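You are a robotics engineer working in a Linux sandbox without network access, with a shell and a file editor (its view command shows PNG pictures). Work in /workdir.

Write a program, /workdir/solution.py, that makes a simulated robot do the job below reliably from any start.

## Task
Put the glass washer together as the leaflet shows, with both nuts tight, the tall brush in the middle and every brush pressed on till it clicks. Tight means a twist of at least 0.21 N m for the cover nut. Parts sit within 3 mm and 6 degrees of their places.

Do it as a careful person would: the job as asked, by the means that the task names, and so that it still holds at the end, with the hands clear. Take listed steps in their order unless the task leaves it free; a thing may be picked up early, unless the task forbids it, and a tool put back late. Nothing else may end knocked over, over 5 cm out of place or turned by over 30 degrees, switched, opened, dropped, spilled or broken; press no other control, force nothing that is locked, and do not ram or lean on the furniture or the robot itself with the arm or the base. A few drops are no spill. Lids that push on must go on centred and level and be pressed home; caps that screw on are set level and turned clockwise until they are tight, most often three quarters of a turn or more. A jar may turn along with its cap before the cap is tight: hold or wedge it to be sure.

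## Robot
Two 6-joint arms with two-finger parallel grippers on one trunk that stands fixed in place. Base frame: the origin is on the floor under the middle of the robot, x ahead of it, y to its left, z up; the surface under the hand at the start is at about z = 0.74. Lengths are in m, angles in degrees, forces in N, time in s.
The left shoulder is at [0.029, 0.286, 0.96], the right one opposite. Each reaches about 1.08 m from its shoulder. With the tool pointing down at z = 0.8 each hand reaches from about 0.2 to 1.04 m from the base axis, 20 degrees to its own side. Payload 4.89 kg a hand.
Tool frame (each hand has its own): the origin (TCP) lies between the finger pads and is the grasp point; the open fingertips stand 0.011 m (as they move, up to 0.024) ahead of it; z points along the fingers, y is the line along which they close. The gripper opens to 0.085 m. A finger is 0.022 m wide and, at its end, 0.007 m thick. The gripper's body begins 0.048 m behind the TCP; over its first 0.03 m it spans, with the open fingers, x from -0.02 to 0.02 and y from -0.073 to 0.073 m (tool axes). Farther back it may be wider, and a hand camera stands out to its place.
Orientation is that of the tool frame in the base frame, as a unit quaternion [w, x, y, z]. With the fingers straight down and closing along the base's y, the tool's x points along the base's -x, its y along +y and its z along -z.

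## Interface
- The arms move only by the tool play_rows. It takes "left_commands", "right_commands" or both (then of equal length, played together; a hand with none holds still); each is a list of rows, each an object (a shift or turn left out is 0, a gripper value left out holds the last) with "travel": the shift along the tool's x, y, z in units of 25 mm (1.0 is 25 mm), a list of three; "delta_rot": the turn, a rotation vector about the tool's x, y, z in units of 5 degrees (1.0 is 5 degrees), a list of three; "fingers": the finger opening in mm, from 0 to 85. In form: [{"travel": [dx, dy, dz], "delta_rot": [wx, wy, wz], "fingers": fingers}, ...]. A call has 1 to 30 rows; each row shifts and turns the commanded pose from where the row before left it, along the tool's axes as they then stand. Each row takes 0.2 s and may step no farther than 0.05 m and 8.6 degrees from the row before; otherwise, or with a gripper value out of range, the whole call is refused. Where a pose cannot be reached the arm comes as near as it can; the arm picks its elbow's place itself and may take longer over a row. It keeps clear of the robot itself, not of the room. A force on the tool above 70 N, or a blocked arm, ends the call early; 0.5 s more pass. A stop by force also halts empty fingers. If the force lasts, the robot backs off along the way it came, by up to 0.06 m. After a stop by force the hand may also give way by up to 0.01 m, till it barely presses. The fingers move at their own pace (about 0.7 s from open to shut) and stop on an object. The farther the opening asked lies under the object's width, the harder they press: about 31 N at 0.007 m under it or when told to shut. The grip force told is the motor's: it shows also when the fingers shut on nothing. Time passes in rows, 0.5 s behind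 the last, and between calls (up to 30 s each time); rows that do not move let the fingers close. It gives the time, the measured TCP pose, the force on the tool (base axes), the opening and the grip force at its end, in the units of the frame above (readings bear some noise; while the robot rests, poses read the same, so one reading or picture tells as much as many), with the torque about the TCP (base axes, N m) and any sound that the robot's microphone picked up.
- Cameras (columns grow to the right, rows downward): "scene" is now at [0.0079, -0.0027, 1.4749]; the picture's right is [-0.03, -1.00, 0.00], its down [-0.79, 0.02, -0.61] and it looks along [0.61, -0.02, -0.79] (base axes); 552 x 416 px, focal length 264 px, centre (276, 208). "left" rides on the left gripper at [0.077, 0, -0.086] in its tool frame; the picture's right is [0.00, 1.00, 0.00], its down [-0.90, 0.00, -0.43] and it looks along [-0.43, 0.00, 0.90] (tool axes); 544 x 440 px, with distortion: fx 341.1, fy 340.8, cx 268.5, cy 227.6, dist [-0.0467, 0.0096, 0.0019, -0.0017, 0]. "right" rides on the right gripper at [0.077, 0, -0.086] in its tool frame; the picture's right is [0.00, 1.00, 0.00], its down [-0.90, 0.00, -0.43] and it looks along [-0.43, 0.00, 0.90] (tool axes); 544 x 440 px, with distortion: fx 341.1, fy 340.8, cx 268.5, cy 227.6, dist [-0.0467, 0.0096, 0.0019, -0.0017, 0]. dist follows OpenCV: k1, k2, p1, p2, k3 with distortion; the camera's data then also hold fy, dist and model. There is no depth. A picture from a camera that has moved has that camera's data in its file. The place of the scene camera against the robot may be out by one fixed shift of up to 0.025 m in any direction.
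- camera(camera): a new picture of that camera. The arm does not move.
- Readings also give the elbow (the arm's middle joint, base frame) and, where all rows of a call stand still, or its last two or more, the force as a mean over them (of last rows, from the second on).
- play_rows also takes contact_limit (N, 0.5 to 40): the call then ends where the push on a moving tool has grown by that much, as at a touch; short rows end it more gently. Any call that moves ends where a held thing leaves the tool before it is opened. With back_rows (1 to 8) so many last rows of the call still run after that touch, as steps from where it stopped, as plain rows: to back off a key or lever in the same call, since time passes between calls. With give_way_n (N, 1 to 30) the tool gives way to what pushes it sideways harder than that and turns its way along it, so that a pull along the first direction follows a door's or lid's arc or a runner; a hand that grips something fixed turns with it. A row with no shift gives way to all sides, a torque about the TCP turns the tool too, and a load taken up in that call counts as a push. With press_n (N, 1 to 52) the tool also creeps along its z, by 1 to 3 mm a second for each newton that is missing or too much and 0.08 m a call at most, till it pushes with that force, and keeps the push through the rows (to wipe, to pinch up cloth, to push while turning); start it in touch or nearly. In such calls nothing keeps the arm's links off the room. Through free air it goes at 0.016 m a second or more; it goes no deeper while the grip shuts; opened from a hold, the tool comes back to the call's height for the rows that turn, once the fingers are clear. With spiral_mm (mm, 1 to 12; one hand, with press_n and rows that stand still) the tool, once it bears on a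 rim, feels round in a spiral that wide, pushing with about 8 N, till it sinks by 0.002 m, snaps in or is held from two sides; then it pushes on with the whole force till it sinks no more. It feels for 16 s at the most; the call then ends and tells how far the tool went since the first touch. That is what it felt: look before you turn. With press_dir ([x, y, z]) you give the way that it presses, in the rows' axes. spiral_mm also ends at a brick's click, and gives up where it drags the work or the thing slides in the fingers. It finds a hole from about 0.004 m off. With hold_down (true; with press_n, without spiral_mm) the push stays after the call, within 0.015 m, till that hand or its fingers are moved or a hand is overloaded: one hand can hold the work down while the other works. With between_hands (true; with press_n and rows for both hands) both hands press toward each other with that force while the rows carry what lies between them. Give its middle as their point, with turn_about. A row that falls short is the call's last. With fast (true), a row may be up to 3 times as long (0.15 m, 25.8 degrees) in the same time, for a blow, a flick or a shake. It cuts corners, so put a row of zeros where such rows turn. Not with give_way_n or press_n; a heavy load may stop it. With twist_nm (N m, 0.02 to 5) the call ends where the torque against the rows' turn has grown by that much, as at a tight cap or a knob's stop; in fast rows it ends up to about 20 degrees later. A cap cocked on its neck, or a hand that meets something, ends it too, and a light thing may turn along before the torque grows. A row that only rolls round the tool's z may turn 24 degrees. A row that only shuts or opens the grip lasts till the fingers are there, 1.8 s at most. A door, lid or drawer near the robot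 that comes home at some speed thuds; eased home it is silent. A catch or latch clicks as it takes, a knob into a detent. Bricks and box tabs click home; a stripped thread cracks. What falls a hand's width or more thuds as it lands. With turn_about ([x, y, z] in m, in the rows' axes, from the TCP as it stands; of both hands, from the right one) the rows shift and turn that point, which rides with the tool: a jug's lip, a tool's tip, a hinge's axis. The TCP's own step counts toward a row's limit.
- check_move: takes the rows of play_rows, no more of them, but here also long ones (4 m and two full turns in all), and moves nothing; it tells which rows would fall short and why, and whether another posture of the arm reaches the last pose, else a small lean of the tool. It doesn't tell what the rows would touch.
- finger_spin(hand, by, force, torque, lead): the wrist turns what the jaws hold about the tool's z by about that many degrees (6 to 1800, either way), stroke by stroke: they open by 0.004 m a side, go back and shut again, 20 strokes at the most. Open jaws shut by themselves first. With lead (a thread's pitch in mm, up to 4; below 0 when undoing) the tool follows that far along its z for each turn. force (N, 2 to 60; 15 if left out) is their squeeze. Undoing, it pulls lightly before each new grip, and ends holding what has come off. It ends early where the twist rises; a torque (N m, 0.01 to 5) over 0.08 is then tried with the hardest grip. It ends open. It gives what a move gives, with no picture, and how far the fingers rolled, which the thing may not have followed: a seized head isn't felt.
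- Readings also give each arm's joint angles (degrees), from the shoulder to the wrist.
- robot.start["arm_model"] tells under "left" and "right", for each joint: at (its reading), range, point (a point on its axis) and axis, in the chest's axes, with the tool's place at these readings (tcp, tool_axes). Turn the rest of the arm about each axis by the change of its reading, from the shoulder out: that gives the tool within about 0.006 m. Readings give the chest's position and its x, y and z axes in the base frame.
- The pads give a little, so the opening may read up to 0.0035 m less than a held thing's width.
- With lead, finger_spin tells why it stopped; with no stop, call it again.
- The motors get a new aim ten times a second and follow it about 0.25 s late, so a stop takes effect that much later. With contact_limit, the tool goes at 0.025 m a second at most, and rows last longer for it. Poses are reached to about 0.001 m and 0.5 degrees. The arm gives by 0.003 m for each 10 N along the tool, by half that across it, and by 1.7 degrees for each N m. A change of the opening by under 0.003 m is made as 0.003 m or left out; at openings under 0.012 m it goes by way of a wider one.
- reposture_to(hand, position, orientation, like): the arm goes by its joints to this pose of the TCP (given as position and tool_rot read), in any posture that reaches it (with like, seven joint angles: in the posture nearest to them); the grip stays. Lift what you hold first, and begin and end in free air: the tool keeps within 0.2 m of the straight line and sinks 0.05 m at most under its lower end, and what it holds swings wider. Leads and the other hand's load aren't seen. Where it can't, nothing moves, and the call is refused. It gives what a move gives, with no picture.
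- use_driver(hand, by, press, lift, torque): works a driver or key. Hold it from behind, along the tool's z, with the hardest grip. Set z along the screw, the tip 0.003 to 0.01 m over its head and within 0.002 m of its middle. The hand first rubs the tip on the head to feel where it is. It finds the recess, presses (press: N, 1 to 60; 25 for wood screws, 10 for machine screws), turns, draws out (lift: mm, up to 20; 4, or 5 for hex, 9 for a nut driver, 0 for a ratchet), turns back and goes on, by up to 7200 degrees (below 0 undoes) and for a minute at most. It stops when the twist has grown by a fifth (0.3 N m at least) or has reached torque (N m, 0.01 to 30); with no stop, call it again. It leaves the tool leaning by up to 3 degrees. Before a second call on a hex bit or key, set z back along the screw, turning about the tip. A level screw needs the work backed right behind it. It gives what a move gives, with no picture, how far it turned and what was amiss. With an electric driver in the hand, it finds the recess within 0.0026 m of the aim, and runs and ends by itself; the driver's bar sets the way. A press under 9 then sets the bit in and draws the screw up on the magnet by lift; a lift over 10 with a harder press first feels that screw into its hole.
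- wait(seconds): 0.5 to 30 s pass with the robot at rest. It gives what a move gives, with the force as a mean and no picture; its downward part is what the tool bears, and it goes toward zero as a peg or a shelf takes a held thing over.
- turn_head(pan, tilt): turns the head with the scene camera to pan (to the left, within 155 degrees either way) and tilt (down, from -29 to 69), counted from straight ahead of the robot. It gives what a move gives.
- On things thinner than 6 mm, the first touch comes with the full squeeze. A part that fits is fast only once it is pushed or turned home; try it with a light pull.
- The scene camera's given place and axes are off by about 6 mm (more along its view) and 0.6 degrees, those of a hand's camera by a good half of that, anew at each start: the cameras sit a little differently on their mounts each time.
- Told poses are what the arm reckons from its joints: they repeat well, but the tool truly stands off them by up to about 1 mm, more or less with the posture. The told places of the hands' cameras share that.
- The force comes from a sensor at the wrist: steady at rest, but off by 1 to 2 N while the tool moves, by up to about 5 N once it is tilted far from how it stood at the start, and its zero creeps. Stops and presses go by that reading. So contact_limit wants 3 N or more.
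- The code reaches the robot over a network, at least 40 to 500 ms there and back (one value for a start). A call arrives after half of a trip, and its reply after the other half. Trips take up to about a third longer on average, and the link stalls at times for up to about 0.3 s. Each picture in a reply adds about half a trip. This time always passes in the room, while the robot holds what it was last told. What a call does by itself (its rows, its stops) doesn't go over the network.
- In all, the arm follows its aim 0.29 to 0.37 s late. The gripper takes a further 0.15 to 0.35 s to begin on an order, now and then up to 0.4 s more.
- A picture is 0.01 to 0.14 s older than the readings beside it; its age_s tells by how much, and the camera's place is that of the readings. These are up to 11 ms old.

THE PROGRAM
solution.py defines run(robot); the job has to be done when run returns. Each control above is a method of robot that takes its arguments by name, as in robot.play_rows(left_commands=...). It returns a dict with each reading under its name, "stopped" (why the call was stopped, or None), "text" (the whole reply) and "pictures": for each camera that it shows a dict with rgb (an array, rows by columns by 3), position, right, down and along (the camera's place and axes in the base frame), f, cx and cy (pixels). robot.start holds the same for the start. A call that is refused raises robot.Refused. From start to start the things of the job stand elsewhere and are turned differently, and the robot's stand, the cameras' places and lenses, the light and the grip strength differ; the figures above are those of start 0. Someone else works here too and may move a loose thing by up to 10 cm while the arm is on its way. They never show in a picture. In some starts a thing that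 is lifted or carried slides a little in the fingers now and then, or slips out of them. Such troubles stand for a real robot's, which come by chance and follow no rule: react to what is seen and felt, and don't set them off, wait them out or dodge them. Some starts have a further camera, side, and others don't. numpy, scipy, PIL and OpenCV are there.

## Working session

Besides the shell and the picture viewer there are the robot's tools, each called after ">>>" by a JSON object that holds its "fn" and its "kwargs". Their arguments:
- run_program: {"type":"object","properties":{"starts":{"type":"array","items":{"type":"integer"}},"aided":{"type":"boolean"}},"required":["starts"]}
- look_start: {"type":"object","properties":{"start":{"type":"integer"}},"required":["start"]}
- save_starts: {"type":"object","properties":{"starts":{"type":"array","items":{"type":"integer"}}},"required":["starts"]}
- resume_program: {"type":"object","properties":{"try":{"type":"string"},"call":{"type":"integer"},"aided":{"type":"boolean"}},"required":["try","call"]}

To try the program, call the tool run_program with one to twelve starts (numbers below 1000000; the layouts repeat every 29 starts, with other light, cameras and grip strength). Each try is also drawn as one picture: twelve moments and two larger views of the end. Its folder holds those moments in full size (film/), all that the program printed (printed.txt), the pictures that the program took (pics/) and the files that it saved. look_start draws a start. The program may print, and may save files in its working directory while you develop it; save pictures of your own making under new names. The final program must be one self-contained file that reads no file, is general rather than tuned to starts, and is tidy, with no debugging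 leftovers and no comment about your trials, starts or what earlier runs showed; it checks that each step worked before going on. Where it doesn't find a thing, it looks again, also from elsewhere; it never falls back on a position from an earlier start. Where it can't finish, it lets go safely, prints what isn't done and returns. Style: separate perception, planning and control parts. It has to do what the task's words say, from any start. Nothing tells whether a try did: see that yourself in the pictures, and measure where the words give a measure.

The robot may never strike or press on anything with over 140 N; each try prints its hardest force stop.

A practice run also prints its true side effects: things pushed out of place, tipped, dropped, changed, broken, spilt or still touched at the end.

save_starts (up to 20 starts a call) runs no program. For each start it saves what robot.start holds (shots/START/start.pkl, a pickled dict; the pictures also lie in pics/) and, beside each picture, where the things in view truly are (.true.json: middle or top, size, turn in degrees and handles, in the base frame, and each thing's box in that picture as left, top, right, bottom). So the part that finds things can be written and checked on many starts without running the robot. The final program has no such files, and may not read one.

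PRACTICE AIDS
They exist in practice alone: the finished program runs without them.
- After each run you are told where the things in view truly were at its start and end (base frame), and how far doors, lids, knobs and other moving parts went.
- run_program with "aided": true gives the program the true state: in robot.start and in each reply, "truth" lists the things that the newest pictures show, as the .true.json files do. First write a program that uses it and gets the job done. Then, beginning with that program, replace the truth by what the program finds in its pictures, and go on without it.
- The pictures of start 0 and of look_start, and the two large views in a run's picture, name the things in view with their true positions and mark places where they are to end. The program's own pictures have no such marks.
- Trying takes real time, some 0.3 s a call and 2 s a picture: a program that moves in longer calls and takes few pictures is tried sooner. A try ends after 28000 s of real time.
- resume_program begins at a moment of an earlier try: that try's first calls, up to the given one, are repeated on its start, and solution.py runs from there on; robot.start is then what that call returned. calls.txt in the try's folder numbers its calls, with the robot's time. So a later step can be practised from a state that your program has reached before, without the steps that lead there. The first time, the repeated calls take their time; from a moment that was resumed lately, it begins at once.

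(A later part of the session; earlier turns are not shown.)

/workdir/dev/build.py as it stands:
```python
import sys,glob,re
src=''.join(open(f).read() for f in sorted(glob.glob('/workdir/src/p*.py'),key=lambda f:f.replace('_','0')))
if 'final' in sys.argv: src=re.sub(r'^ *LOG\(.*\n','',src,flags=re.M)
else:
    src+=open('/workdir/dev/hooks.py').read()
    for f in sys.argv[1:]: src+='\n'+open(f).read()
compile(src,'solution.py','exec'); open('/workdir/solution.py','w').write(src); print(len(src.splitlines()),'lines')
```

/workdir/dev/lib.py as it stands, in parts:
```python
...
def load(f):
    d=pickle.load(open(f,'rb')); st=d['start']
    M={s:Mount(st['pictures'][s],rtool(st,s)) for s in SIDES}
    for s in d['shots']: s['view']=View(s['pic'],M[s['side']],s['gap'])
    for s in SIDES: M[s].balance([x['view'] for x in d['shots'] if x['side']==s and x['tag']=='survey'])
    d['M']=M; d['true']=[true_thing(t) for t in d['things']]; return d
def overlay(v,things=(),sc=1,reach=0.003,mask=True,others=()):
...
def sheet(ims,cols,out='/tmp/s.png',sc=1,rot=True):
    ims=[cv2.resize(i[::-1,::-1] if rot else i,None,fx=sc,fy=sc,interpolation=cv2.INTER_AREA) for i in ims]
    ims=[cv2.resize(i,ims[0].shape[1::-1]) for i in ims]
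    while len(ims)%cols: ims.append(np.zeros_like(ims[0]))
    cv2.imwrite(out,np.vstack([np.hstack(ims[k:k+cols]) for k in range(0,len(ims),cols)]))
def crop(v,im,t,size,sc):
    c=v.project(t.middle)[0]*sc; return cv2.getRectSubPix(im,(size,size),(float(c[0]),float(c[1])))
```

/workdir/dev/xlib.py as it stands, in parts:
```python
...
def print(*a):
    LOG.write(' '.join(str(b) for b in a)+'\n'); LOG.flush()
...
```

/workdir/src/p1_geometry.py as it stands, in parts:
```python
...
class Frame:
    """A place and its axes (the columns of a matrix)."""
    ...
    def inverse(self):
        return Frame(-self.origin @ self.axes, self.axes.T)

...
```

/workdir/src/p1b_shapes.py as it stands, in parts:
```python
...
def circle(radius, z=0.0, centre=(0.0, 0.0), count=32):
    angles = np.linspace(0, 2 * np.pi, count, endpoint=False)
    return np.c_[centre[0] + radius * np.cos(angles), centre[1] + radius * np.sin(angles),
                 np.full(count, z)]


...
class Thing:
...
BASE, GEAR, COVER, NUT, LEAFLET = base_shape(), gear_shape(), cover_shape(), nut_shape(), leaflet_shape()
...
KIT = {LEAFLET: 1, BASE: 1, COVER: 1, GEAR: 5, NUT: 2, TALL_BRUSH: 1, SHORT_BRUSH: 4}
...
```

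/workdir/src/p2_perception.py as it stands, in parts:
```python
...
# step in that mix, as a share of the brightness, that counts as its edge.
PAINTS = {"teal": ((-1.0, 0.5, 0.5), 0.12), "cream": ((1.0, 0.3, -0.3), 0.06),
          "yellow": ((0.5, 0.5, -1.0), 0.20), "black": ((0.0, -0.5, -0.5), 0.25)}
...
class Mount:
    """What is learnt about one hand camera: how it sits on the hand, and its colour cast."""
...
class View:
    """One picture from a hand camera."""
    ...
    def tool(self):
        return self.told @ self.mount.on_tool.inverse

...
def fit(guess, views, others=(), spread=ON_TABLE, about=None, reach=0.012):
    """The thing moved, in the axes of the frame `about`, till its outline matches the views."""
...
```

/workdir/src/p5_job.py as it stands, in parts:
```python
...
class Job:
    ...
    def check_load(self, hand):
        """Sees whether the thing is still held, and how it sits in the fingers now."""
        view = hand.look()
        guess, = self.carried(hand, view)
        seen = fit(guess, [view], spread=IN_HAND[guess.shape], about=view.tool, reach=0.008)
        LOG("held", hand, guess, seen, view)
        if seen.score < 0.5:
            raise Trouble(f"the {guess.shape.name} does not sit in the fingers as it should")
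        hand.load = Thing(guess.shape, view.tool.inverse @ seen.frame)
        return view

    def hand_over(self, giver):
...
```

>>> {"fn": "run_program", "kwargs": {"starts": [0,4,15,26], "aided": true}}

```text
start 0: the program ran to its end; ended at 107 s after 65 calls; force stops 0; side effects: washer gear2 is still touched; picture: runs/013_start0/film.png
truly, at the start (base frame, m): glass washer base middle [0.571, -0.046, 0.767], turned -113.0 degrees; brush gear middle [0.606, 0.212, 0.769], turned 31.0 degrees; brush gear middle [0.42, 0.182, 0.769], turned 33.0 degrees; brush gear middle [0.603, -0.405, 0.769], turned 18.0 degrees; brush gear middle [0.436, -0.252, 0.769], turned 178.0 degrees; brush gear middle [0.551, -0.252, 0.769], turned -56.0 degrees; gear cover middle [0.476, 0.398, 0.753], turned 172.0 degrees; tall brush middle [0.459, -0.461, 0.766], turned 164.0 degrees; short brush middle [0.785, -0.424, 0.766], turned -38.0 degrees; short brush middle [0.676, -0.27, 0.766], turned 37.0 degrees; short brush middle [0.673, 0.368, 0.766], turned 2.0 degrees; short brush middle [0.702, 0.51, 0.766], turned 52.0 degrees; cover nut middle [0.375, 0.091, 0.749], turned 6.0 degrees; cover nut middle [0.772, -0.213, 0.749], turned 178.0 degrees; leaflet middle [0.918, 0.031, 0.873], turned -90.0 degrees
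truly, at the end (base frame, m): glass washer base middle [0.571, -0.046, 0.767], turned -113.0 degrees; brush gear middle [0.606, 0.212, 0.769], turned 31.0 degrees; brush gear middle [0.42, 0.182, 0.769], turned 33.0 degrees; brush gear middle [0.573, -0.046, 0.808], turned 18.0 degrees; brush gear middle [0.436, -0.252, 0.769], turned 178.0 degrees; brush gear middle [0.551, -0.252, 0.769], turned -56.0 degrees; gear cover middle [0.476, 0.398, 0.753], turned 172.0 degrees; tall brush middle [0.459, -0.461, 0.766], turned 164.0 degrees; short brush middle [0.785, -0.424, 0.766], turned -38.0 degrees; short brush middle [0.676, -0.27, 0.766], turned 37.0 degrees; short brush middle [0.673, 0.368, 0.766], turned 2.0 degrees; short brush middle [0.702, 0.51, 0.766], turned 52.0 degrees; cover nut middle [0.375, 0.091, 0.749], turned 6.0 degrees; leaflet middle [0.918, 0.031, 0.873], turned -90.0 degrees
n
    job.assemble()
    ~~~~~~~~~~~~^^
  File "solution.py", line 1307, in assemble
    self.put_on_next()
    ~~~~~~~~~~~~~~~~^^
  File "solution.py", line 1287, in put_on_next
    seat = self.place(hand)
  File "solution.py", line 1247, in place
    hand.feel_to(raised(goal, -0.008))
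    ~~~~~~~~~~~~^^^^^^^^^^^^^^^^^^^^^^
  File "solution.py", line 948, in feel_to
    self.aim = start + way * (self.measured[:3] - start[:3]) @ way[:3] / (way[:3] @ way[:3])
                       ~~~~^~~~~~~~~~~~~~~~~~~~~~~~~~~~~~~~~
ValueError: operands could not be broadcast together with shapes (6,) (3,)

start 4: the program ran to its end; ended at 122 s after 60 calls; force stops 0; side effects: washer gear3 is still touched; picture: runs/013_start4/film.png
truly, at the start (base frame, m): glass washer base middle [0.47, -0.068, 0.767], turned -86.0 degrees; brush gear middle [0.637, -0.055, 0.769], turned 6.0 degrees; brush gear middle [0.4, 0.346, 0.769], turned 153.0 degrees; brush gear middle [0.734, -0.392, 0.769], turned 163.0 degrees; brush gear middle [0.31, -0.186, 0.769], turned -163.0 degrees; brush gear middle [0.278, -0.011, 0.769], turned -9.0 degrees; gear cover middle [0.554, 0.156, 0.753], turned -9.0 degrees; tall brush middle [0.517, -0.468, 0.766], turned 49.0 degrees; short brush middle [0.37, -0.475, 0.766], turned 64.0 degrees; short brush middle [0.405, -0.33, 0.766], turned 11.0 degrees; short brush middle [0.6, 0.327, 0.798], turned -71.0 degrees; short brush middle [0.5, 0.35, 0.798], turned -109.0 degrees; cover nut middle [0.543, -0.212, 0.749], turned -50.0 degrees; cover nut middle [0.592, -0.323, 0.749], turned 43.0 degrees; leaflet middle [0.812, -0.042, 0.873], turned -88.0 degrees
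truly, at the end (base frame, m): glass washer base middle [0.47, -0.068, 0.767], turned -86.0 degrees; brush gear middle [0.637, -0.055, 0.769], turned 6.0 degrees; brush gear middle [0.4, 0.346, 0.769], turned 153.0 degrees; brush gear middle [0.473, -0.067, 0.81], turned -162.0 degrees; brush gear middle [0.278, -0.011, 0.769], turned -9.0 degrees; gear cover middle [0.554, 0.156, 0.753], turned -9.0 degrees; tall brush middle [0.517, -0.468, 0.766], turned 49.0 degrees; short brush middle [0.37, -0.475, 0.766], turned 64.0 degrees; short brush middle [0.405, -0.33, 0.766], turned 11.0 degrees; short brush middle [0.6, 0.327, 0.798], turned -71.0 degrees; short brush middle [0.5, 0.35, 0.798], turned -109.0 degrees; cover nut middle [0.543, -0.212, 0.749], turned -50.0 degrees; cover nut middle [0.592, -0.323, 0.749], turned 43.0 degrees; leaflet middle [0.812, -0.042, 0.873], turned -88.0 degrees
n
    job.assemble()
    ~~~~~~~~~~~~^^
  File "solution.py", line 1307, in assemble
    self.put_on_next()
    ~~~~~~~~~~~~~~~~^^
  File "solution.py", line 1287, in put_on_next
    seat = self.place(hand)
  File "solution.py", line 1247, in place
    hand.feel_to(raised(goal, -0.008))
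    ~~~~~~~~~~~~^^^^^^^^^^^^^^^^^^^^^^
  File "solution.py", line 948, in feel_to
    self.aim = start + way * (self.measured[:3] - start[:3]) @ way[:3] / (way[:3] @ way[:3])
                       ~~~~^~~~~~~~~~~~~~~~~~~~~~~~~~~~~~~~~
ValueError: operands could not be broadcast together with shapes (6,) (3,)

start 15: the program ran to its end; ended at 108 s after 63 calls; force stops 0; side effects: washer gear2 is still touched; picture: runs/013_start15/film.png
truly, at the start (base frame, m): glass washer base middle [0.46, 0.0, 0.767], turned -90.0 degrees; brush gear middle [0.318, 0.173, 0.769], turned -171.0 degrees; brush gear middle [0.288, 0.278, 0.769], turned 51.0 degrees; brush gear middle [0.587, -0.458, 0.769], turned 72.0 degrees; brush gear middle [0.55, -0.308, 0.769], turned 152.0 degrees; brush gear middle [0.664, -0.259, 0.769], turned -95.0 degrees; gear cover middle [0.567, 0.223, 0.753], turned -94.0 degrees; tall brush middle [0.402, -0.182, 0.818], turned -136.0 degrees; short brush middle [0.419, -0.335, 0.766], turned -170.0 degrees; short brush middle [0.518, -0.176, 0.766], turned -48.0 degrees; short brush middle [0.533, 0.448, 0.766], turned -76.0 degrees; short brush middle [0.361, 0.424, 0.766], turned -22.0 degrees; cover nut middle [0.618, 0.079, 0.749], turned 80.0 degrees; cover nut middle [0.673, -0.095, 0.749], turned -10.0 degrees; leaflet middle [0.789, 0.166, 0.873], turned -89.0 degrees
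truly, at the end (base frame, m): glass washer base middle [0.46, 0.0, 0.767], turned -90.0 degrees; brush gear middle [0.318, 0.173, 0.769], turned -171.0 degrees; brush gear middle [0.288, 0.278, 0.769], turned 51.0 degrees; brush gear middle [0.462, 0.0, 0.809], turned 72.0 degrees; brush gear middle [0.55, -0.308, 0.769], turned 152.0 degrees; brush gear middle [0.664, -0.259, 0.769], turned -95.0 degrees; gear cover middle [0.567, 0.223, 0.753], turned -94.0 degrees; tall brush middle [0.402, -0.182, 0.818], turned -136.0 degrees; short brush middle [0.419, -0.335, 0.766], turned -170.0 degrees; short brush middle [0.518, -0.176, 0.766], turned -48.0 degrees; short brush middle [0.533, 0.448, 0.766], turned -76.0 degrees; short brush middle [0.361, 0.424, 0.766], turned -22.0 degrees; cover nut middle [0.618, 0.079, 0.749], turned 80.0 degrees; cover nut middle [0.673, -0.095, 0.749], turned -10.0 degrees; leaflet middle [0.789, 0.166, 0.873], turned -89.0 degrees
n
    job.assemble()
    ~~~~~~~~~~~~^^
  File "solution.py", line 1307, in assemble
    self.put_on_next()
    ~~~~~~~~~~~~~~~~^^
  File "solution.py", line 1287, in put_on_next
    seat = self.place(hand)
  File "solution.py", line 1247, in place
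    hand.feel_to(raised(goal, -0.008))
    ~~~~~~~~~~~~^^^^^^^^^^^^^^^^^^^^^^
  File "solution.py", line 948, in feel_to
    self.aim = start + way * (self.measured[:3] - start[:3]) @ way[:3] / (way[:3] @ way[:3])
                       ~~~~^~~~~~~~~~~~~~~~~~~~~~~~~~~~~~~~~
ValueError: operands could not be broadcast together with shapes (6,) (3,)

start 26: the program ran to its end; ended at 107 s after 63 calls; force stops 0; side effects: washer gear4 is still touched; picture: runs/013_start26/film.png
truly, at the start (base frame, m): glass washer base middle [0.534, -0.007, 0.767], turned -13.0 degrees; brush gear middle [0.534, 0.286, 0.769], turned 96.0 degrees; brush gear middle [0.527, 0.418, 0.769], turned -169.0 degrees; brush gear middle [0.818, -0.082, 0.769], turned -36.0 degrees; brush gear middle [0.562, -0.283, 0.769], turned 169.0 degrees; brush gear middle [0.568, -0.446, 0.769], turned 125.0 degrees; gear cover middle [0.766, 0.206, 0.753], turned -85.0 degrees; tall brush middle [0.692, -0.186, 0.766], turned 61.0 degrees; short brush middle [0.703, -0.433, 0.766], turned -151.0 degrees; short brush middle [0.857, -0.25, 0.766], turned 160.0 degrees; short brush middle [0.844, 0.401, 0.766], turned -92.0 degrees; short brush middle [0.699, 0.413, 0.766], turned -141.0 degrees; cover nut middle [0.851, 0.009, 0.749], turned 131.0 degrees; cover nut middle [0.769, 0.056, 0.749], turned -56.0 degrees
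truly, at the end (base frame, m): glass washer base middle [0.534, -0.007, 0.767], turned -13.0 degrees; brush gear middle [0.534, 0.286, 0.769], turned 96.0 degrees; brush gear middle [0.818, -0.082, 0.769], turned -36.0 degrees; brush gear middle [0.562, -0.283, 0.769], turned 169.0 degrees; brush gear middle [0.536, -0.007, 0.809], turned 124.0 degrees; gear cover middle [0.766, 0.206, 0.753], turned -85.0 degrees; tall brush middle [0.692, -0.186, 0.766], turned 61.0 degrees
n
    job.assemble()
    ~~~~~~~~~~~~^^
  File "solution.py", line 1307, in assemble
    self.put_on_next()
    ~~~~~~~~~~~~~~~~^^
  File "solution.py", line 1287, in put_on_next
    seat = self.place(hand)
  File "solution.py", line 1247, in place
    hand.feel_to(raised(goal, -0.008))
    ~~~~~~~~~~~~^^^^^^^^^^^^^^^^^^^^^^
  File "solution.py", line 948, in feel_to
    self.aim = start + way * (self.measured[:3] - start[:3]) @ way[:3] / (way[:3] @ way[:3])
                       ~~~~^~~~~~~~~~~~~~~~~~~~~~~~~~~~~~~~~
ValueError: operands could not be broadcast together with shapes (6,) (3,)
```

```bash
cd /workdir && wc -l src/*; for s in 0 4 15 26; do grep -v '^ \|Traceback\|Value' runs/013_start$s/log.txt | cut -c1-190; done
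```

```text
   23 src/p0_head.py
  101 src/p1_geometry.py
  152 src/p1b_shapes.py
  254 src/p2_perception.py
  130 src/p2b_search.py
  164 src/p3_planning.py
  151 src/p4_control.py
  355 src/p5_job.py
 1330 total
[91 c53 p16] pre R gear [0.604, -0.404, 0.769] moved [0.4 0.3] sc 1.00/1.00 yaw 0 op 40 TRUE d=[-0.5 -0.8  0. ] tilt 0
[97 c57 p17] gripped R [-0.   0.5 37.2] ax [ -0.2   0.2 -57.3] sc 0.86/0.64 gap 17.7 TRUE d=[-0.1 -0.8  0. ] tilt 0
[102 c61 p18] held R [ 2.7  0.2 35.3] ax [ -0.2   0.2 -57.3] d [ 2.7 -0.2 -1.8] sc 0.90/0.66 gap 17.7 TRUE d=[ 2.5 -1.1 -2. ] tilt 0
[102 c61 p18] base R [0.1 0.3] -0.05 sc 0.98/0.58

[107 c65 p18] END todo ['gear 1', 'gear 2', 'gear 3', 'gear 4', 'gear 5', 'the cover', 'nut 1', 'nut 2', 'the tall brush', 'short brush 1', 'short brush 2', 'short brush 3', 'short brush 4']
[106 c50 p16] pre R gear [0.31, -0.187, 0.769] moved [-0.8 -0.1] sc 0.95/0.98 yaw 0 op 40 TRUE d=[-0.4  0.6  0. ] tilt 0
[112 c54 p17] gripped R [ 1.2 -1.1 35.9] ax [ -0.3  -0.1 -57.3] sc 1.00/0.65 gap 17.5 TRUE d=[0.1 1.4 0. ] tilt 0
[118 c58 p18] held R [ 3.5 -1.3 34.3] ax [ -0.3  -0.1 -57.3] d [ 2.2 -0.3 -1.6] sc 0.96/0.65 gap 17.5 TRUE d=[ 2.6  1.1 -1.3] tilt 0
[118 c58 p18] base R [-0.6 -0.5] 0.15 sc 0.95/0.61

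[122 c60 p18] END todo ['gear 1', 'gear 2', 'gear 3', 'gear 4', 'gear 5', 'the cover', 'nut 1', 'nut 2', 'the tall brush', 'short brush 1', 'short brush 2', 'short brush 3', 'short brush 4']
[94 c53 p16] pre R gear [0.587, -0.458, 0.769] moved [-0.   0.1] sc 0.96/1.00 yaw 0 op 40 TRUE d=[-0.1 -0.5  0. ] tilt 0
[99 c57 p17] gripped R [ 0.4  0.1 36.6] ax [ -0.1  -0.1 -57.3] sc 0.96/0.63 gap 17.7 TRUE d=[-0.2 -0.5  0. ] tilt 0
[105 c61 p18] held R [ 2.8  0.  35. ] ax [ -0.1  -0.1 -57.3] d [ 2.4 -0.1 -1.5] sc 0.96/0.65 gap 17.7 TRUE d=[ 1.8 -0.2 -1.3] tilt 0
[105 c61 p18] base R [-0.   0.1] -0.02 sc 0.96/0.70

[107 c63 p18] END todo ['gear 1', 'gear 2', 'gear 3', 'gear 4', 'gear 5', 'the cover', 'nut 1', 'nut 2', 'the tall brush', 'short brush 1', 'short brush 2', 'short brush 3', 'short brush 4']
[93 c53 p16] pre R gear [0.569, -0.446, 0.769] moved [ 0.2 -0.1] sc 0.96/1.00 yaw 0 op 40 TRUE d=[-0.9 -0.3  0. ] tilt 0
[98 c57 p17] gripped R [ 0.9 -0.6 36.7] ax [ -0.1  -0.  -57.3] sc 0.86/0.65 gap 17.5 TRUE d=[-0.7 -0.2  0. ] tilt 0
[104 c61 p18] held R [ 3.1 -0.9 35. ] ax [ -0.1  -0.  -57.3] d [ 2.2 -0.3 -1.7] sc 0.93/0.65 gap 17.5 TRUE d=[ 2.6 -0.1 -2. ] tilt 0
[104 c61 p18] base R [-0.3  0.1] 0.04 sc 1.00/0.59

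[107 c63 p18] END todo ['gear 1', 'gear 2', 'gear 3', 'gear 4', 'gear 5', 'the cover', 'nut 1', 'nut 2', 'the tall brush', 'short brush 1', 'short brush 2', 'short brush 3', 'short brush 4']
```

```bash
cd /workdir && sed -i 's|self.aim = start + way \* (self.measured\[:3\] - start\[:3\]) @ way\[:3\] / (way\[:3\] @ way\[:3\])|self.aim = start + way * np.dot(self.measured[:3] - start[:3], way[:3]) / np.dot(way[:3], way[:3])|' src/p4_control.py && cat >> dev/lib.py <<'E'
SH={s.name:s for s in KIT}
def LOG(*a): pass
def loadrun(name):
    d=pickle.load(open(glob.glob(f'/workdir/runs/*{name}')[-1]+'/data.pkl','rb')); M={}
    for s,(o,a,e,w) in d['mounts'].items():
        m=Mount.__new__(Mount); m.on_tool=Frame(o,a); m.error=e; m.white=w; M[s]=m
    V=[]
    for s in d['shots']:
        o,a=s['told']; v=View(dict(rgb=s['rgb'],position=o,right=a[:,0],down=a[:,1],along=a[:,2],f=s['focal'][0],fy=s['focal'][1],cx=s['centre'][0],cy=s['centre'][1],dist=s['dist']),M[s['side']],s['gap'])
        v.side=s['side']; v.truth=s['truth']; v.load=s['load'] and Thing(SH[s['load'][0]],Frame(*s['load'][1:])); V.append(v)
    d['V']=V; d['M']=M; d['base']={s:Frame(*f) for s,f in d['base'].items()}; return d
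E
cat > dev/t_g.py <<'E'
exec(open('/workdir/dev/lib.py').read())
D=[loadrun(f'013_start{n}') for n in (0,4,15,26)]
for r,rough in ((0.035,0.002),(0.0354,0.002),(0.0354,0.003),(0.0358,0.002)):
    GEAR.faces[0]=circle(r,0.010,count=48); GEAR.rough=rough; print(r,rough)
    for d in D:
        pre,g,h=d['V'][16:19]; t=Thing(GEAR,g.tool@h.load.frame); a=fit(t,[pre]); b=fit(t,[g]); az=fit(t,[pre],spread=(.01,.01,.01,0,0,0))
        o=[(g.tool.inverse@a.frame).origin,[az.frame.origin[2]-0.74],(g.tool.inverse@b.frame).origin]
        for v in (g,h): o.append((v.tool.inverse@fit(Thing(GEAR,v.tool@h.load.frame),[v],spread=(.005,.005,.005,0,0,0),about=v.tool).frame).origin)
        print('  ',*[(np.array(x)*1000).round(1) for x in o])
GEAR.faces[0]=circle(0.035,0.010,count=48); GEAR.rough=0.002
ims=[]
for d in D[:2]:
    pre,g,h=d['V'][16:19]; t=Thing(GEAR,g.tool@h.load.frame)
    for v,tt in ((pre,t),(g,t),(h,Thing(GEAR,h.tool@h.load.frame))): ims.append(crop(v,overlay(v,[tt],sc=3),Thing(NUT,tt.frame),620,3))
sheet(ims,3)
E
python dev/t_g.py
```

```text
0.035 0.002
   [-0.4  0.5 37.2] [-0.9] [-0.   0.5 37.2] [ 0.   0.5 36.9] [ 2.9  0.2 34.6]
   [ 0.7 -0.3 35.9] [-0.2] [ 1.2 -1.1 35.9] [ 1.2 -1.1 36.1] [ 3.6 -1.3 33.7]
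   [ 0.5 -0.9 36.6] [-0.8] [ 0.4  0.1 36.6] [ 0.4  0.1 36.6] [ 2.9  0.  34.7]
   [ 0.7  0.5 36.7] [-0.6] [ 0.9 -0.6 36.7] [ 1.1 -0.6 36.1] [ 3.2 -0.9 34.6]
0.0354 0.002
   [-0.7  0.5 37.2] [-2.9] [-0.5  0.5 37.2] [-0.8  0.5 38.1] [ 2.1  0.2 35.9]
   [ 0.4 -0.3 35.9] [-2.] [ 0.8 -1.1 35.9] [ 0.3 -1.1 37.5] [ 2.9 -1.3 34.9]
   [ 0.2 -1.  36.6] [-2.6] [-0.   0.  36.6] [-0.4 -0.  37.8] [ 2.1 -0.1 35.9]
   [ 0.4  0.5 36.7] [-2.4] [ 0.5 -0.7 36.7] [ 0.2 -0.7 37.6] [ 2.5 -1.  36. ]
0.0354 0.003
   [-0.8  0.5 37.2] [-3.5] [-0.7  0.5 37.2] [-1.   0.5 38.1] [ 1.8  0.3 36.3]
   [ 0.3 -0.3 35.9] [-2.7] [ 0.7 -1.1 35.9] [ 0.1 -1.1 37.8] [ 2.8 -1.3 34.7]
   [ 0.1 -1.  36.6] [-3.1] [-0.2 -0.1 36.6] [-0.4 -0.1 37.4] [ 1.9 -0.1 36.1]
   [ 0.3  0.4 36.7] [-3.1] [ 0.2 -0.7 36.7] [ 0.  -0.7 37.4] [ 2.5 -1.  35.8]
0.0358 0.002
   [-1.1  0.4 37.2] [-4.9] [-1.   0.5 37.2] [-1.7  0.5 39.5] [ 1.2  0.3 36.9]
   [-0.  -0.4 35.9] [-3.9] [ 0.3 -1.  35.9] [-0.5 -1.  38.7] [ 2.1 -1.3 36.1]
   [-0.3 -1.  36.6] [-4.4] [-0.5 -0.  36.6] [-1.3 -0.1 38.9] [ 1.3 -0.1 37. ]
   [ 0.   0.5 36.7] [-4.3] [-0.  -0.7 36.7] [-0.6 -0.7 38.7] [ 1.7 -1.  37.2]
```

View /tmp/s.png

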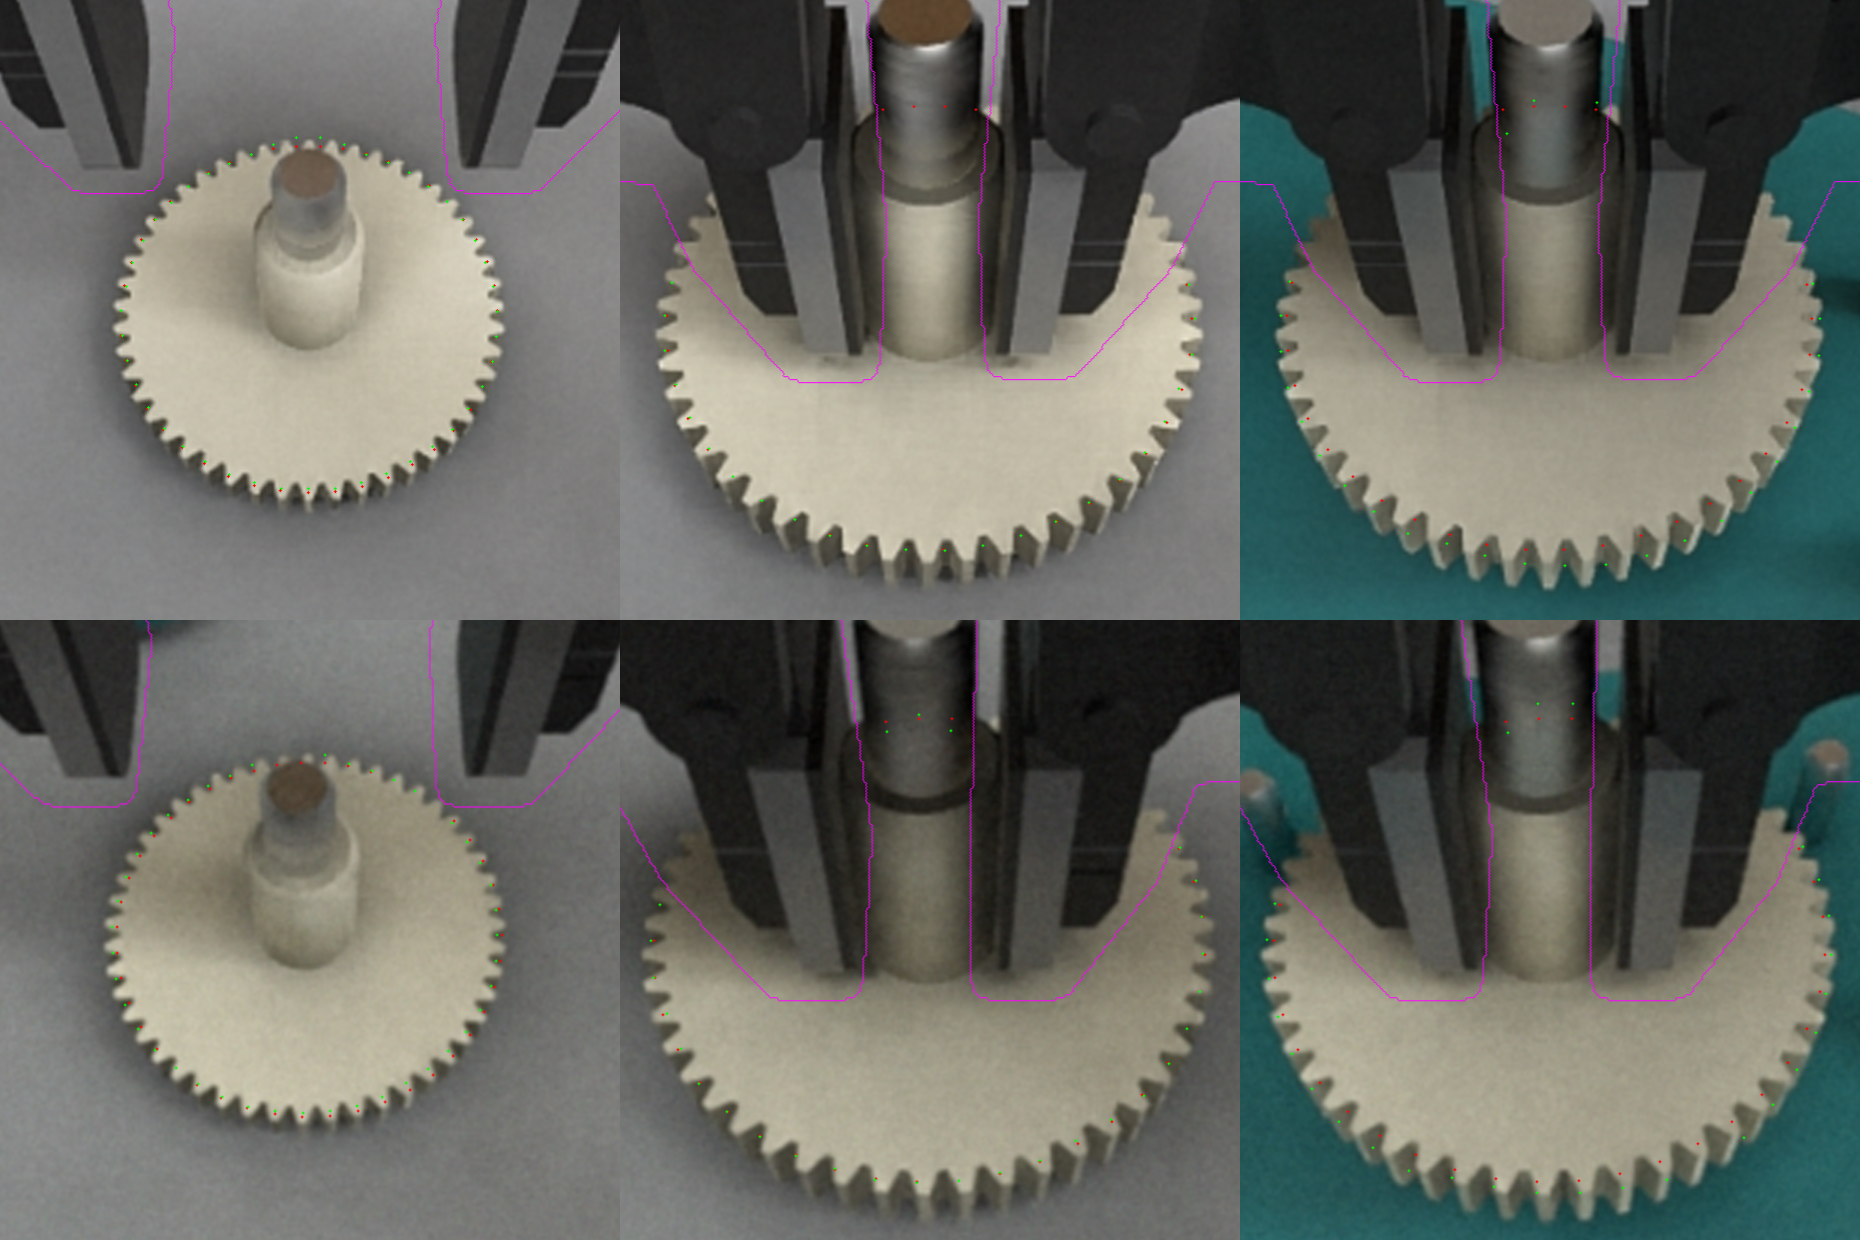

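```bash
cd /workdir && cat > dev/t_g.py <<'E'
exec(open('/workdir/dev/lib.py').read())
D=[loadrun(f'013_start{n}') for n in (0,4,15,26)]
for mix in ((0,1,0),(0,.5,.5),(0.3,.4,.3),(-.2,.6,.6)):
    PAINTS['cream']=(mix,0.05); print(mix)
    for d in D:
        pre,g,h=d['V'][16:19]; t=Thing(GEAR,g.tool@h.load.frame); a=fit(t,[pre]); b=fit(t,[g]); az=fit(t,[pre],spread=(.01,.01,.01,0,0,0))
        o=[(g.tool.inverse@a.frame).origin,[az.frame.origin[2]-0.74],(g.tool.inverse@b.frame).origin]
        for v in (g,h): f=fit(Thing(GEAR,v.tool@h.load.frame),[v],spread=(.005,.005,.005,0,0,0),about=v.tool); o.append((v.tool.inverse@f.frame).origin)
        print('  ',*[(np.array(x)*1000).round(1) for x in o],'%.2f %.2f %.2f'%(a.score,b.score,f.score))
E
python dev/t_g.py
```

```text
(0, 1, 0)
   [-0.5  0.5 37.2] [-1.4] [-0.2  0.5 37.2] [-0.2  0.5 37.2] [ 1.4  0.3 34.9] 0.96 0.86 0.89
   [ 0.6 -0.3 35.9] [-0.6] [ 1.1 -1.1 35.9] [ 1.  -1.1 36.3] [ 2.  -1.2 34.4] 0.93 1.00 1.00
   [ 0.4 -0.9 36.6] [-1.1] [ 0.2  0.1 36.6] [ 0.2  0.1 36.8] [ 1.3 -0.1 35. ] 0.93 0.96 1.00
   [ 0.6  0.5 36.7] [-1.] [ 0.8 -0.6 36.7] [ 0.9 -0.6 36.4] [ 1.9 -0.9 34.4] 0.96 0.86 0.89
(0, 0.5, 0.5)
   [-0.6  0.5 37.2] [-1.8] [-0.3  0.5 37.2] [-0.4  0.5 37.6] [ 1.1  0.3 35.1] 0.96 0.86 0.89
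   [ 0.6 -0.3 35.9] [-1.] [ 1.  -1.  35.9] [ 0.7 -1.  37. ] [ 1.8 -1.2 34.5] 0.93 1.00 1.00
   [ 0.4 -0.9 36.6] [-1.4] [ 0.1  0.2 36.6] [-0.   0.2 37.1] [ 1.  -0.1 35.1] 0.93 0.93 1.00
   [ 0.6  0.5 36.7] [-1.4] [ 0.7 -0.6 36.7] [ 0.6 -0.6 36.8] [ 1.6 -0.9 35.1] 0.93 0.86 0.96
(0.3, 0.4, 0.3)
   [-0.5  0.5 37.2] [-1.5] [-0.2  0.5 37.2] [-0.3  0.5 37.4] [ 1.7  0.3 34.8] 0.96 0.86 0.89
   [ 0.6 -0.3 35.9] [-0.8] [ 1.1 -1.1 35.9] [ 0.9 -1.  36.5] [ 2.5 -1.3 34.1] 0.93 1.00 1.00
   [ 0.4 -0.9 36.6] [-1.2] [ 0.2  0.1 36.6] [ 0.1  0.1 36.9] [ 1.7 -0.  34.7] 0.93 0.96 1.00
   [ 0.6  0.5 36.7] [-1.2] [ 0.7 -0.6 36.7] [ 0.8 -0.6 36.6] [ 2.2 -0.9 34.2] 0.96 0.86 0.89
(-0.2, 0.6, 0.6)
   [-0.6  0.5 37.2] [-1.9] [-0.3  0.5 37.2] [-0.5  0.5 37.7] [ 0.5  0.3 35.6] 0.96 0.86 0.89
   [ 0.5 -0.3 35.9] [-1.2] [ 1.  -1.  35.9] [ 0.6 -1.  37.2] [ 1.4 -1.2 34.9] 0.93 1.00 1.00
   [ 0.4 -0.9 36.6] [-1.5] [ 0.1  0.2 36.6] [-0.1  0.2 37.2] [ 0.5 -0.1 35.6] 0.93 0.93 1.00
   [ 0.6  0.5 36.7] [-1.5] [ 0.6 -0.6 36.7] [ 0.6 -0.6 37. ] [ 1.2 -0.8 35.8] 0.93 0.86 0.96
```

```bash
cd /workdir && python - <<'E'
p='/workdir/src/p2_perception.py'; s=open(p).read()
s=s.replace('"cream": ((1.0, 0.3, -0.3), 0.06)','"cream": ((0.0, 1.0, 0.0), 0.05)')
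open(p,'w').write(s)
p='/workdir/src/p5_job.py'; s=open(p).read()
s=s.replace('''        hand.load = Thing(guess.shape, view.tool.inverse @ seen.frame)
        return view
''','''        if guess.shape is not GEAR or np.linalg.norm(seen.frame.origin - guess.frame.origin) > 0.003:
            hand.load = Thing(guess.shape, view.tool.inverse @ seen.frame)
        return view
''')
open(p,'w').write(s)
E
python dev/build.py
```

```text
1383 lines
```

>>> {"fn": "run_program", "kwargs": {"starts": [0,4], "aided": true}}

```text
start 0: the program ran to its end; ended at 340 s after 180 calls; force stops 0; side effects: none; picture: runs/014_start0/film.png
truly, at the start (base frame, m): glass washer base middle [0.571, -0.046, 0.767], turned -113.0 degrees; brush gear middle [0.606, 0.212, 0.769], turned 31.0 degrees; brush gear middle [0.42, 0.182, 0.769], turned 33.0 degrees; brush gear middle [0.603, -0.405, 0.769], turned 18.0 degrees; brush gear middle [0.436, -0.252, 0.769], turned 178.0 degrees; brush gear middle [0.551, -0.252, 0.769], turned -56.0 degrees; gear cover middle [0.476, 0.398, 0.753], turned 172.0 degrees; tall brush middle [0.459, -0.461, 0.766], turned 164.0 degrees; short brush middle [0.785, -0.424, 0.766], turned -38.0 degrees; short brush middle [0.676, -0.27, 0.766], turned 37.0 degrees; short brush middle [0.673, 0.368, 0.766], turned 2.0 degrees; short brush middle [0.702, 0.51, 0.766], turned 52.0 degrees; cover nut middle [0.375, 0.091, 0.749], turned 6.0 degrees; cover nut middle [0.772, -0.213, 0.749], turned 178.0 degrees; leaflet middle [0.918, 0.031, 0.873], turned -90.0 degrees
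truly, at the end (base frame, m): glass washer base middle [0.571, -0.046, 0.767], turned -113.0 degrees; brush gear middle [0.544, 0.019, 0.789], turned -13.0 degrees; brush gear middle [0.597, -0.111, 0.789], turned -11.0 degrees; brush gear middle [0.571, -0.046, 0.789], turned 17.0 degrees; brush gear middle [0.636, -0.019, 0.789], turned 178.0 degrees; brush gear middle [0.506, -0.073, 0.789], turned -56.0 degrees; gear cover middle [0.569, -0.046, 0.785], turned -113.0 degrees; tall brush middle [0.459, -0.461, 0.766], turned 164.0 degrees; short brush middle [0.785, -0.424, 0.766], turned -38.0 degrees; short brush middle [0.676, -0.27, 0.766], turned 37.0 degrees; short brush middle [0.673, 0.368, 0.766], turned 2.0 degrees; cover nut middle [0.6, 0.023, 0.79], turned 8.0 degrees; cover nut middle [0.772, -0.213, 0.749], turned 178.0 degrees; leaflet middle [0.918, 0.031, 0.873], turned -90.0 degrees
Stopped: the left hand did not get there: out of reach. Not done: nut 1, nut 2, the tall brush, short brush 1, short brush 2, short brush 3, short brush 4.

start 4: the program ran to its end; ended at 788 s after 222 calls; force stops 0; side effects: washer brush0 is still touched; picture: runs/014_start4/film.png
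truly, at the start (base frame, m): glass washer base middle [0.47, -0.068, 0.767], turned -86.0 degrees; brush gear middle [0.637, -0.055, 0.769], turned 6.0 degrees; brush gear middle [0.4, 0.346, 0.769], turned 153.0 degrees; brush gear middle [0.734, -0.392, 0.769], turned 163.0 degrees; brush gear middle [0.31, -0.186, 0.769], turned -163.0 degrees; brush gear middle [0.278, -0.011, 0.769], turned -9.0 degrees; gear cover middle [0.554, 0.156, 0.753], turned -9.0 degrees; tall brush middle [0.517, -0.468, 0.766], turned 49.0 degrees; short brush middle [0.37, -0.475, 0.766], turned 64.0 degrees; short brush middle [0.405, -0.33, 0.766], turned 11.0 degrees; short brush middle [0.6, 0.327, 0.798], turned -71.0 degrees; short brush middle [0.5, 0.35, 0.798], turned -109.0 degrees; cover nut middle [0.543, -0.212, 0.749], turned -50.0 degrees; cover nut middle [0.592, -0.323, 0.749], turned 43.0 degrees; leaflet middle [0.812, -0.042, 0.873], turned -88.0 degrees
truly, at the end (base frame, m): glass washer base middle [0.469, -0.068, 0.767], turned -86.0 degrees; brush gear middle [0.417, -0.022, 0.789], turned -7.0 degrees; brush gear middle [0.522, -0.114, 0.789], turned 138.0 degrees; brush gear middle [0.515, -0.015, 0.789], turned 178.0 degrees; brush gear middle [0.469, -0.068, 0.789], turned -162.0 degrees; brush gear middle [0.424, -0.121, 0.789], turned 21.0 degrees; gear cover middle [0.47, -0.069, 0.785], turned -86.0 degrees; tall brush middle [0.5, -0.005, 1.073], turned -91.0 degrees; short brush middle [0.37, -0.475, 0.766], turned 64.0 degrees; short brush middle [0.405, -0.33, 0.766], turned 11.0 degrees; short brush middle [0.6, 0.327, 0.798], turned -71.0 degrees; short brush middle [0.5, 0.35, 0.798], turned -109.0 degrees; cover nut middle [0.474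, -0.143, 0.785], turned -35.0 degrees; cover nut middle [0.464, 0.007, 0.785], turned 23.0 degrees; leaflet middle [0.812, -0.042, 0.873], turned -88.0 degrees
Stopped: there is no room to put on the tall brush. Not done: the tall brush, short brush 1, short brush 2, short brush 3, short brush 4.
```

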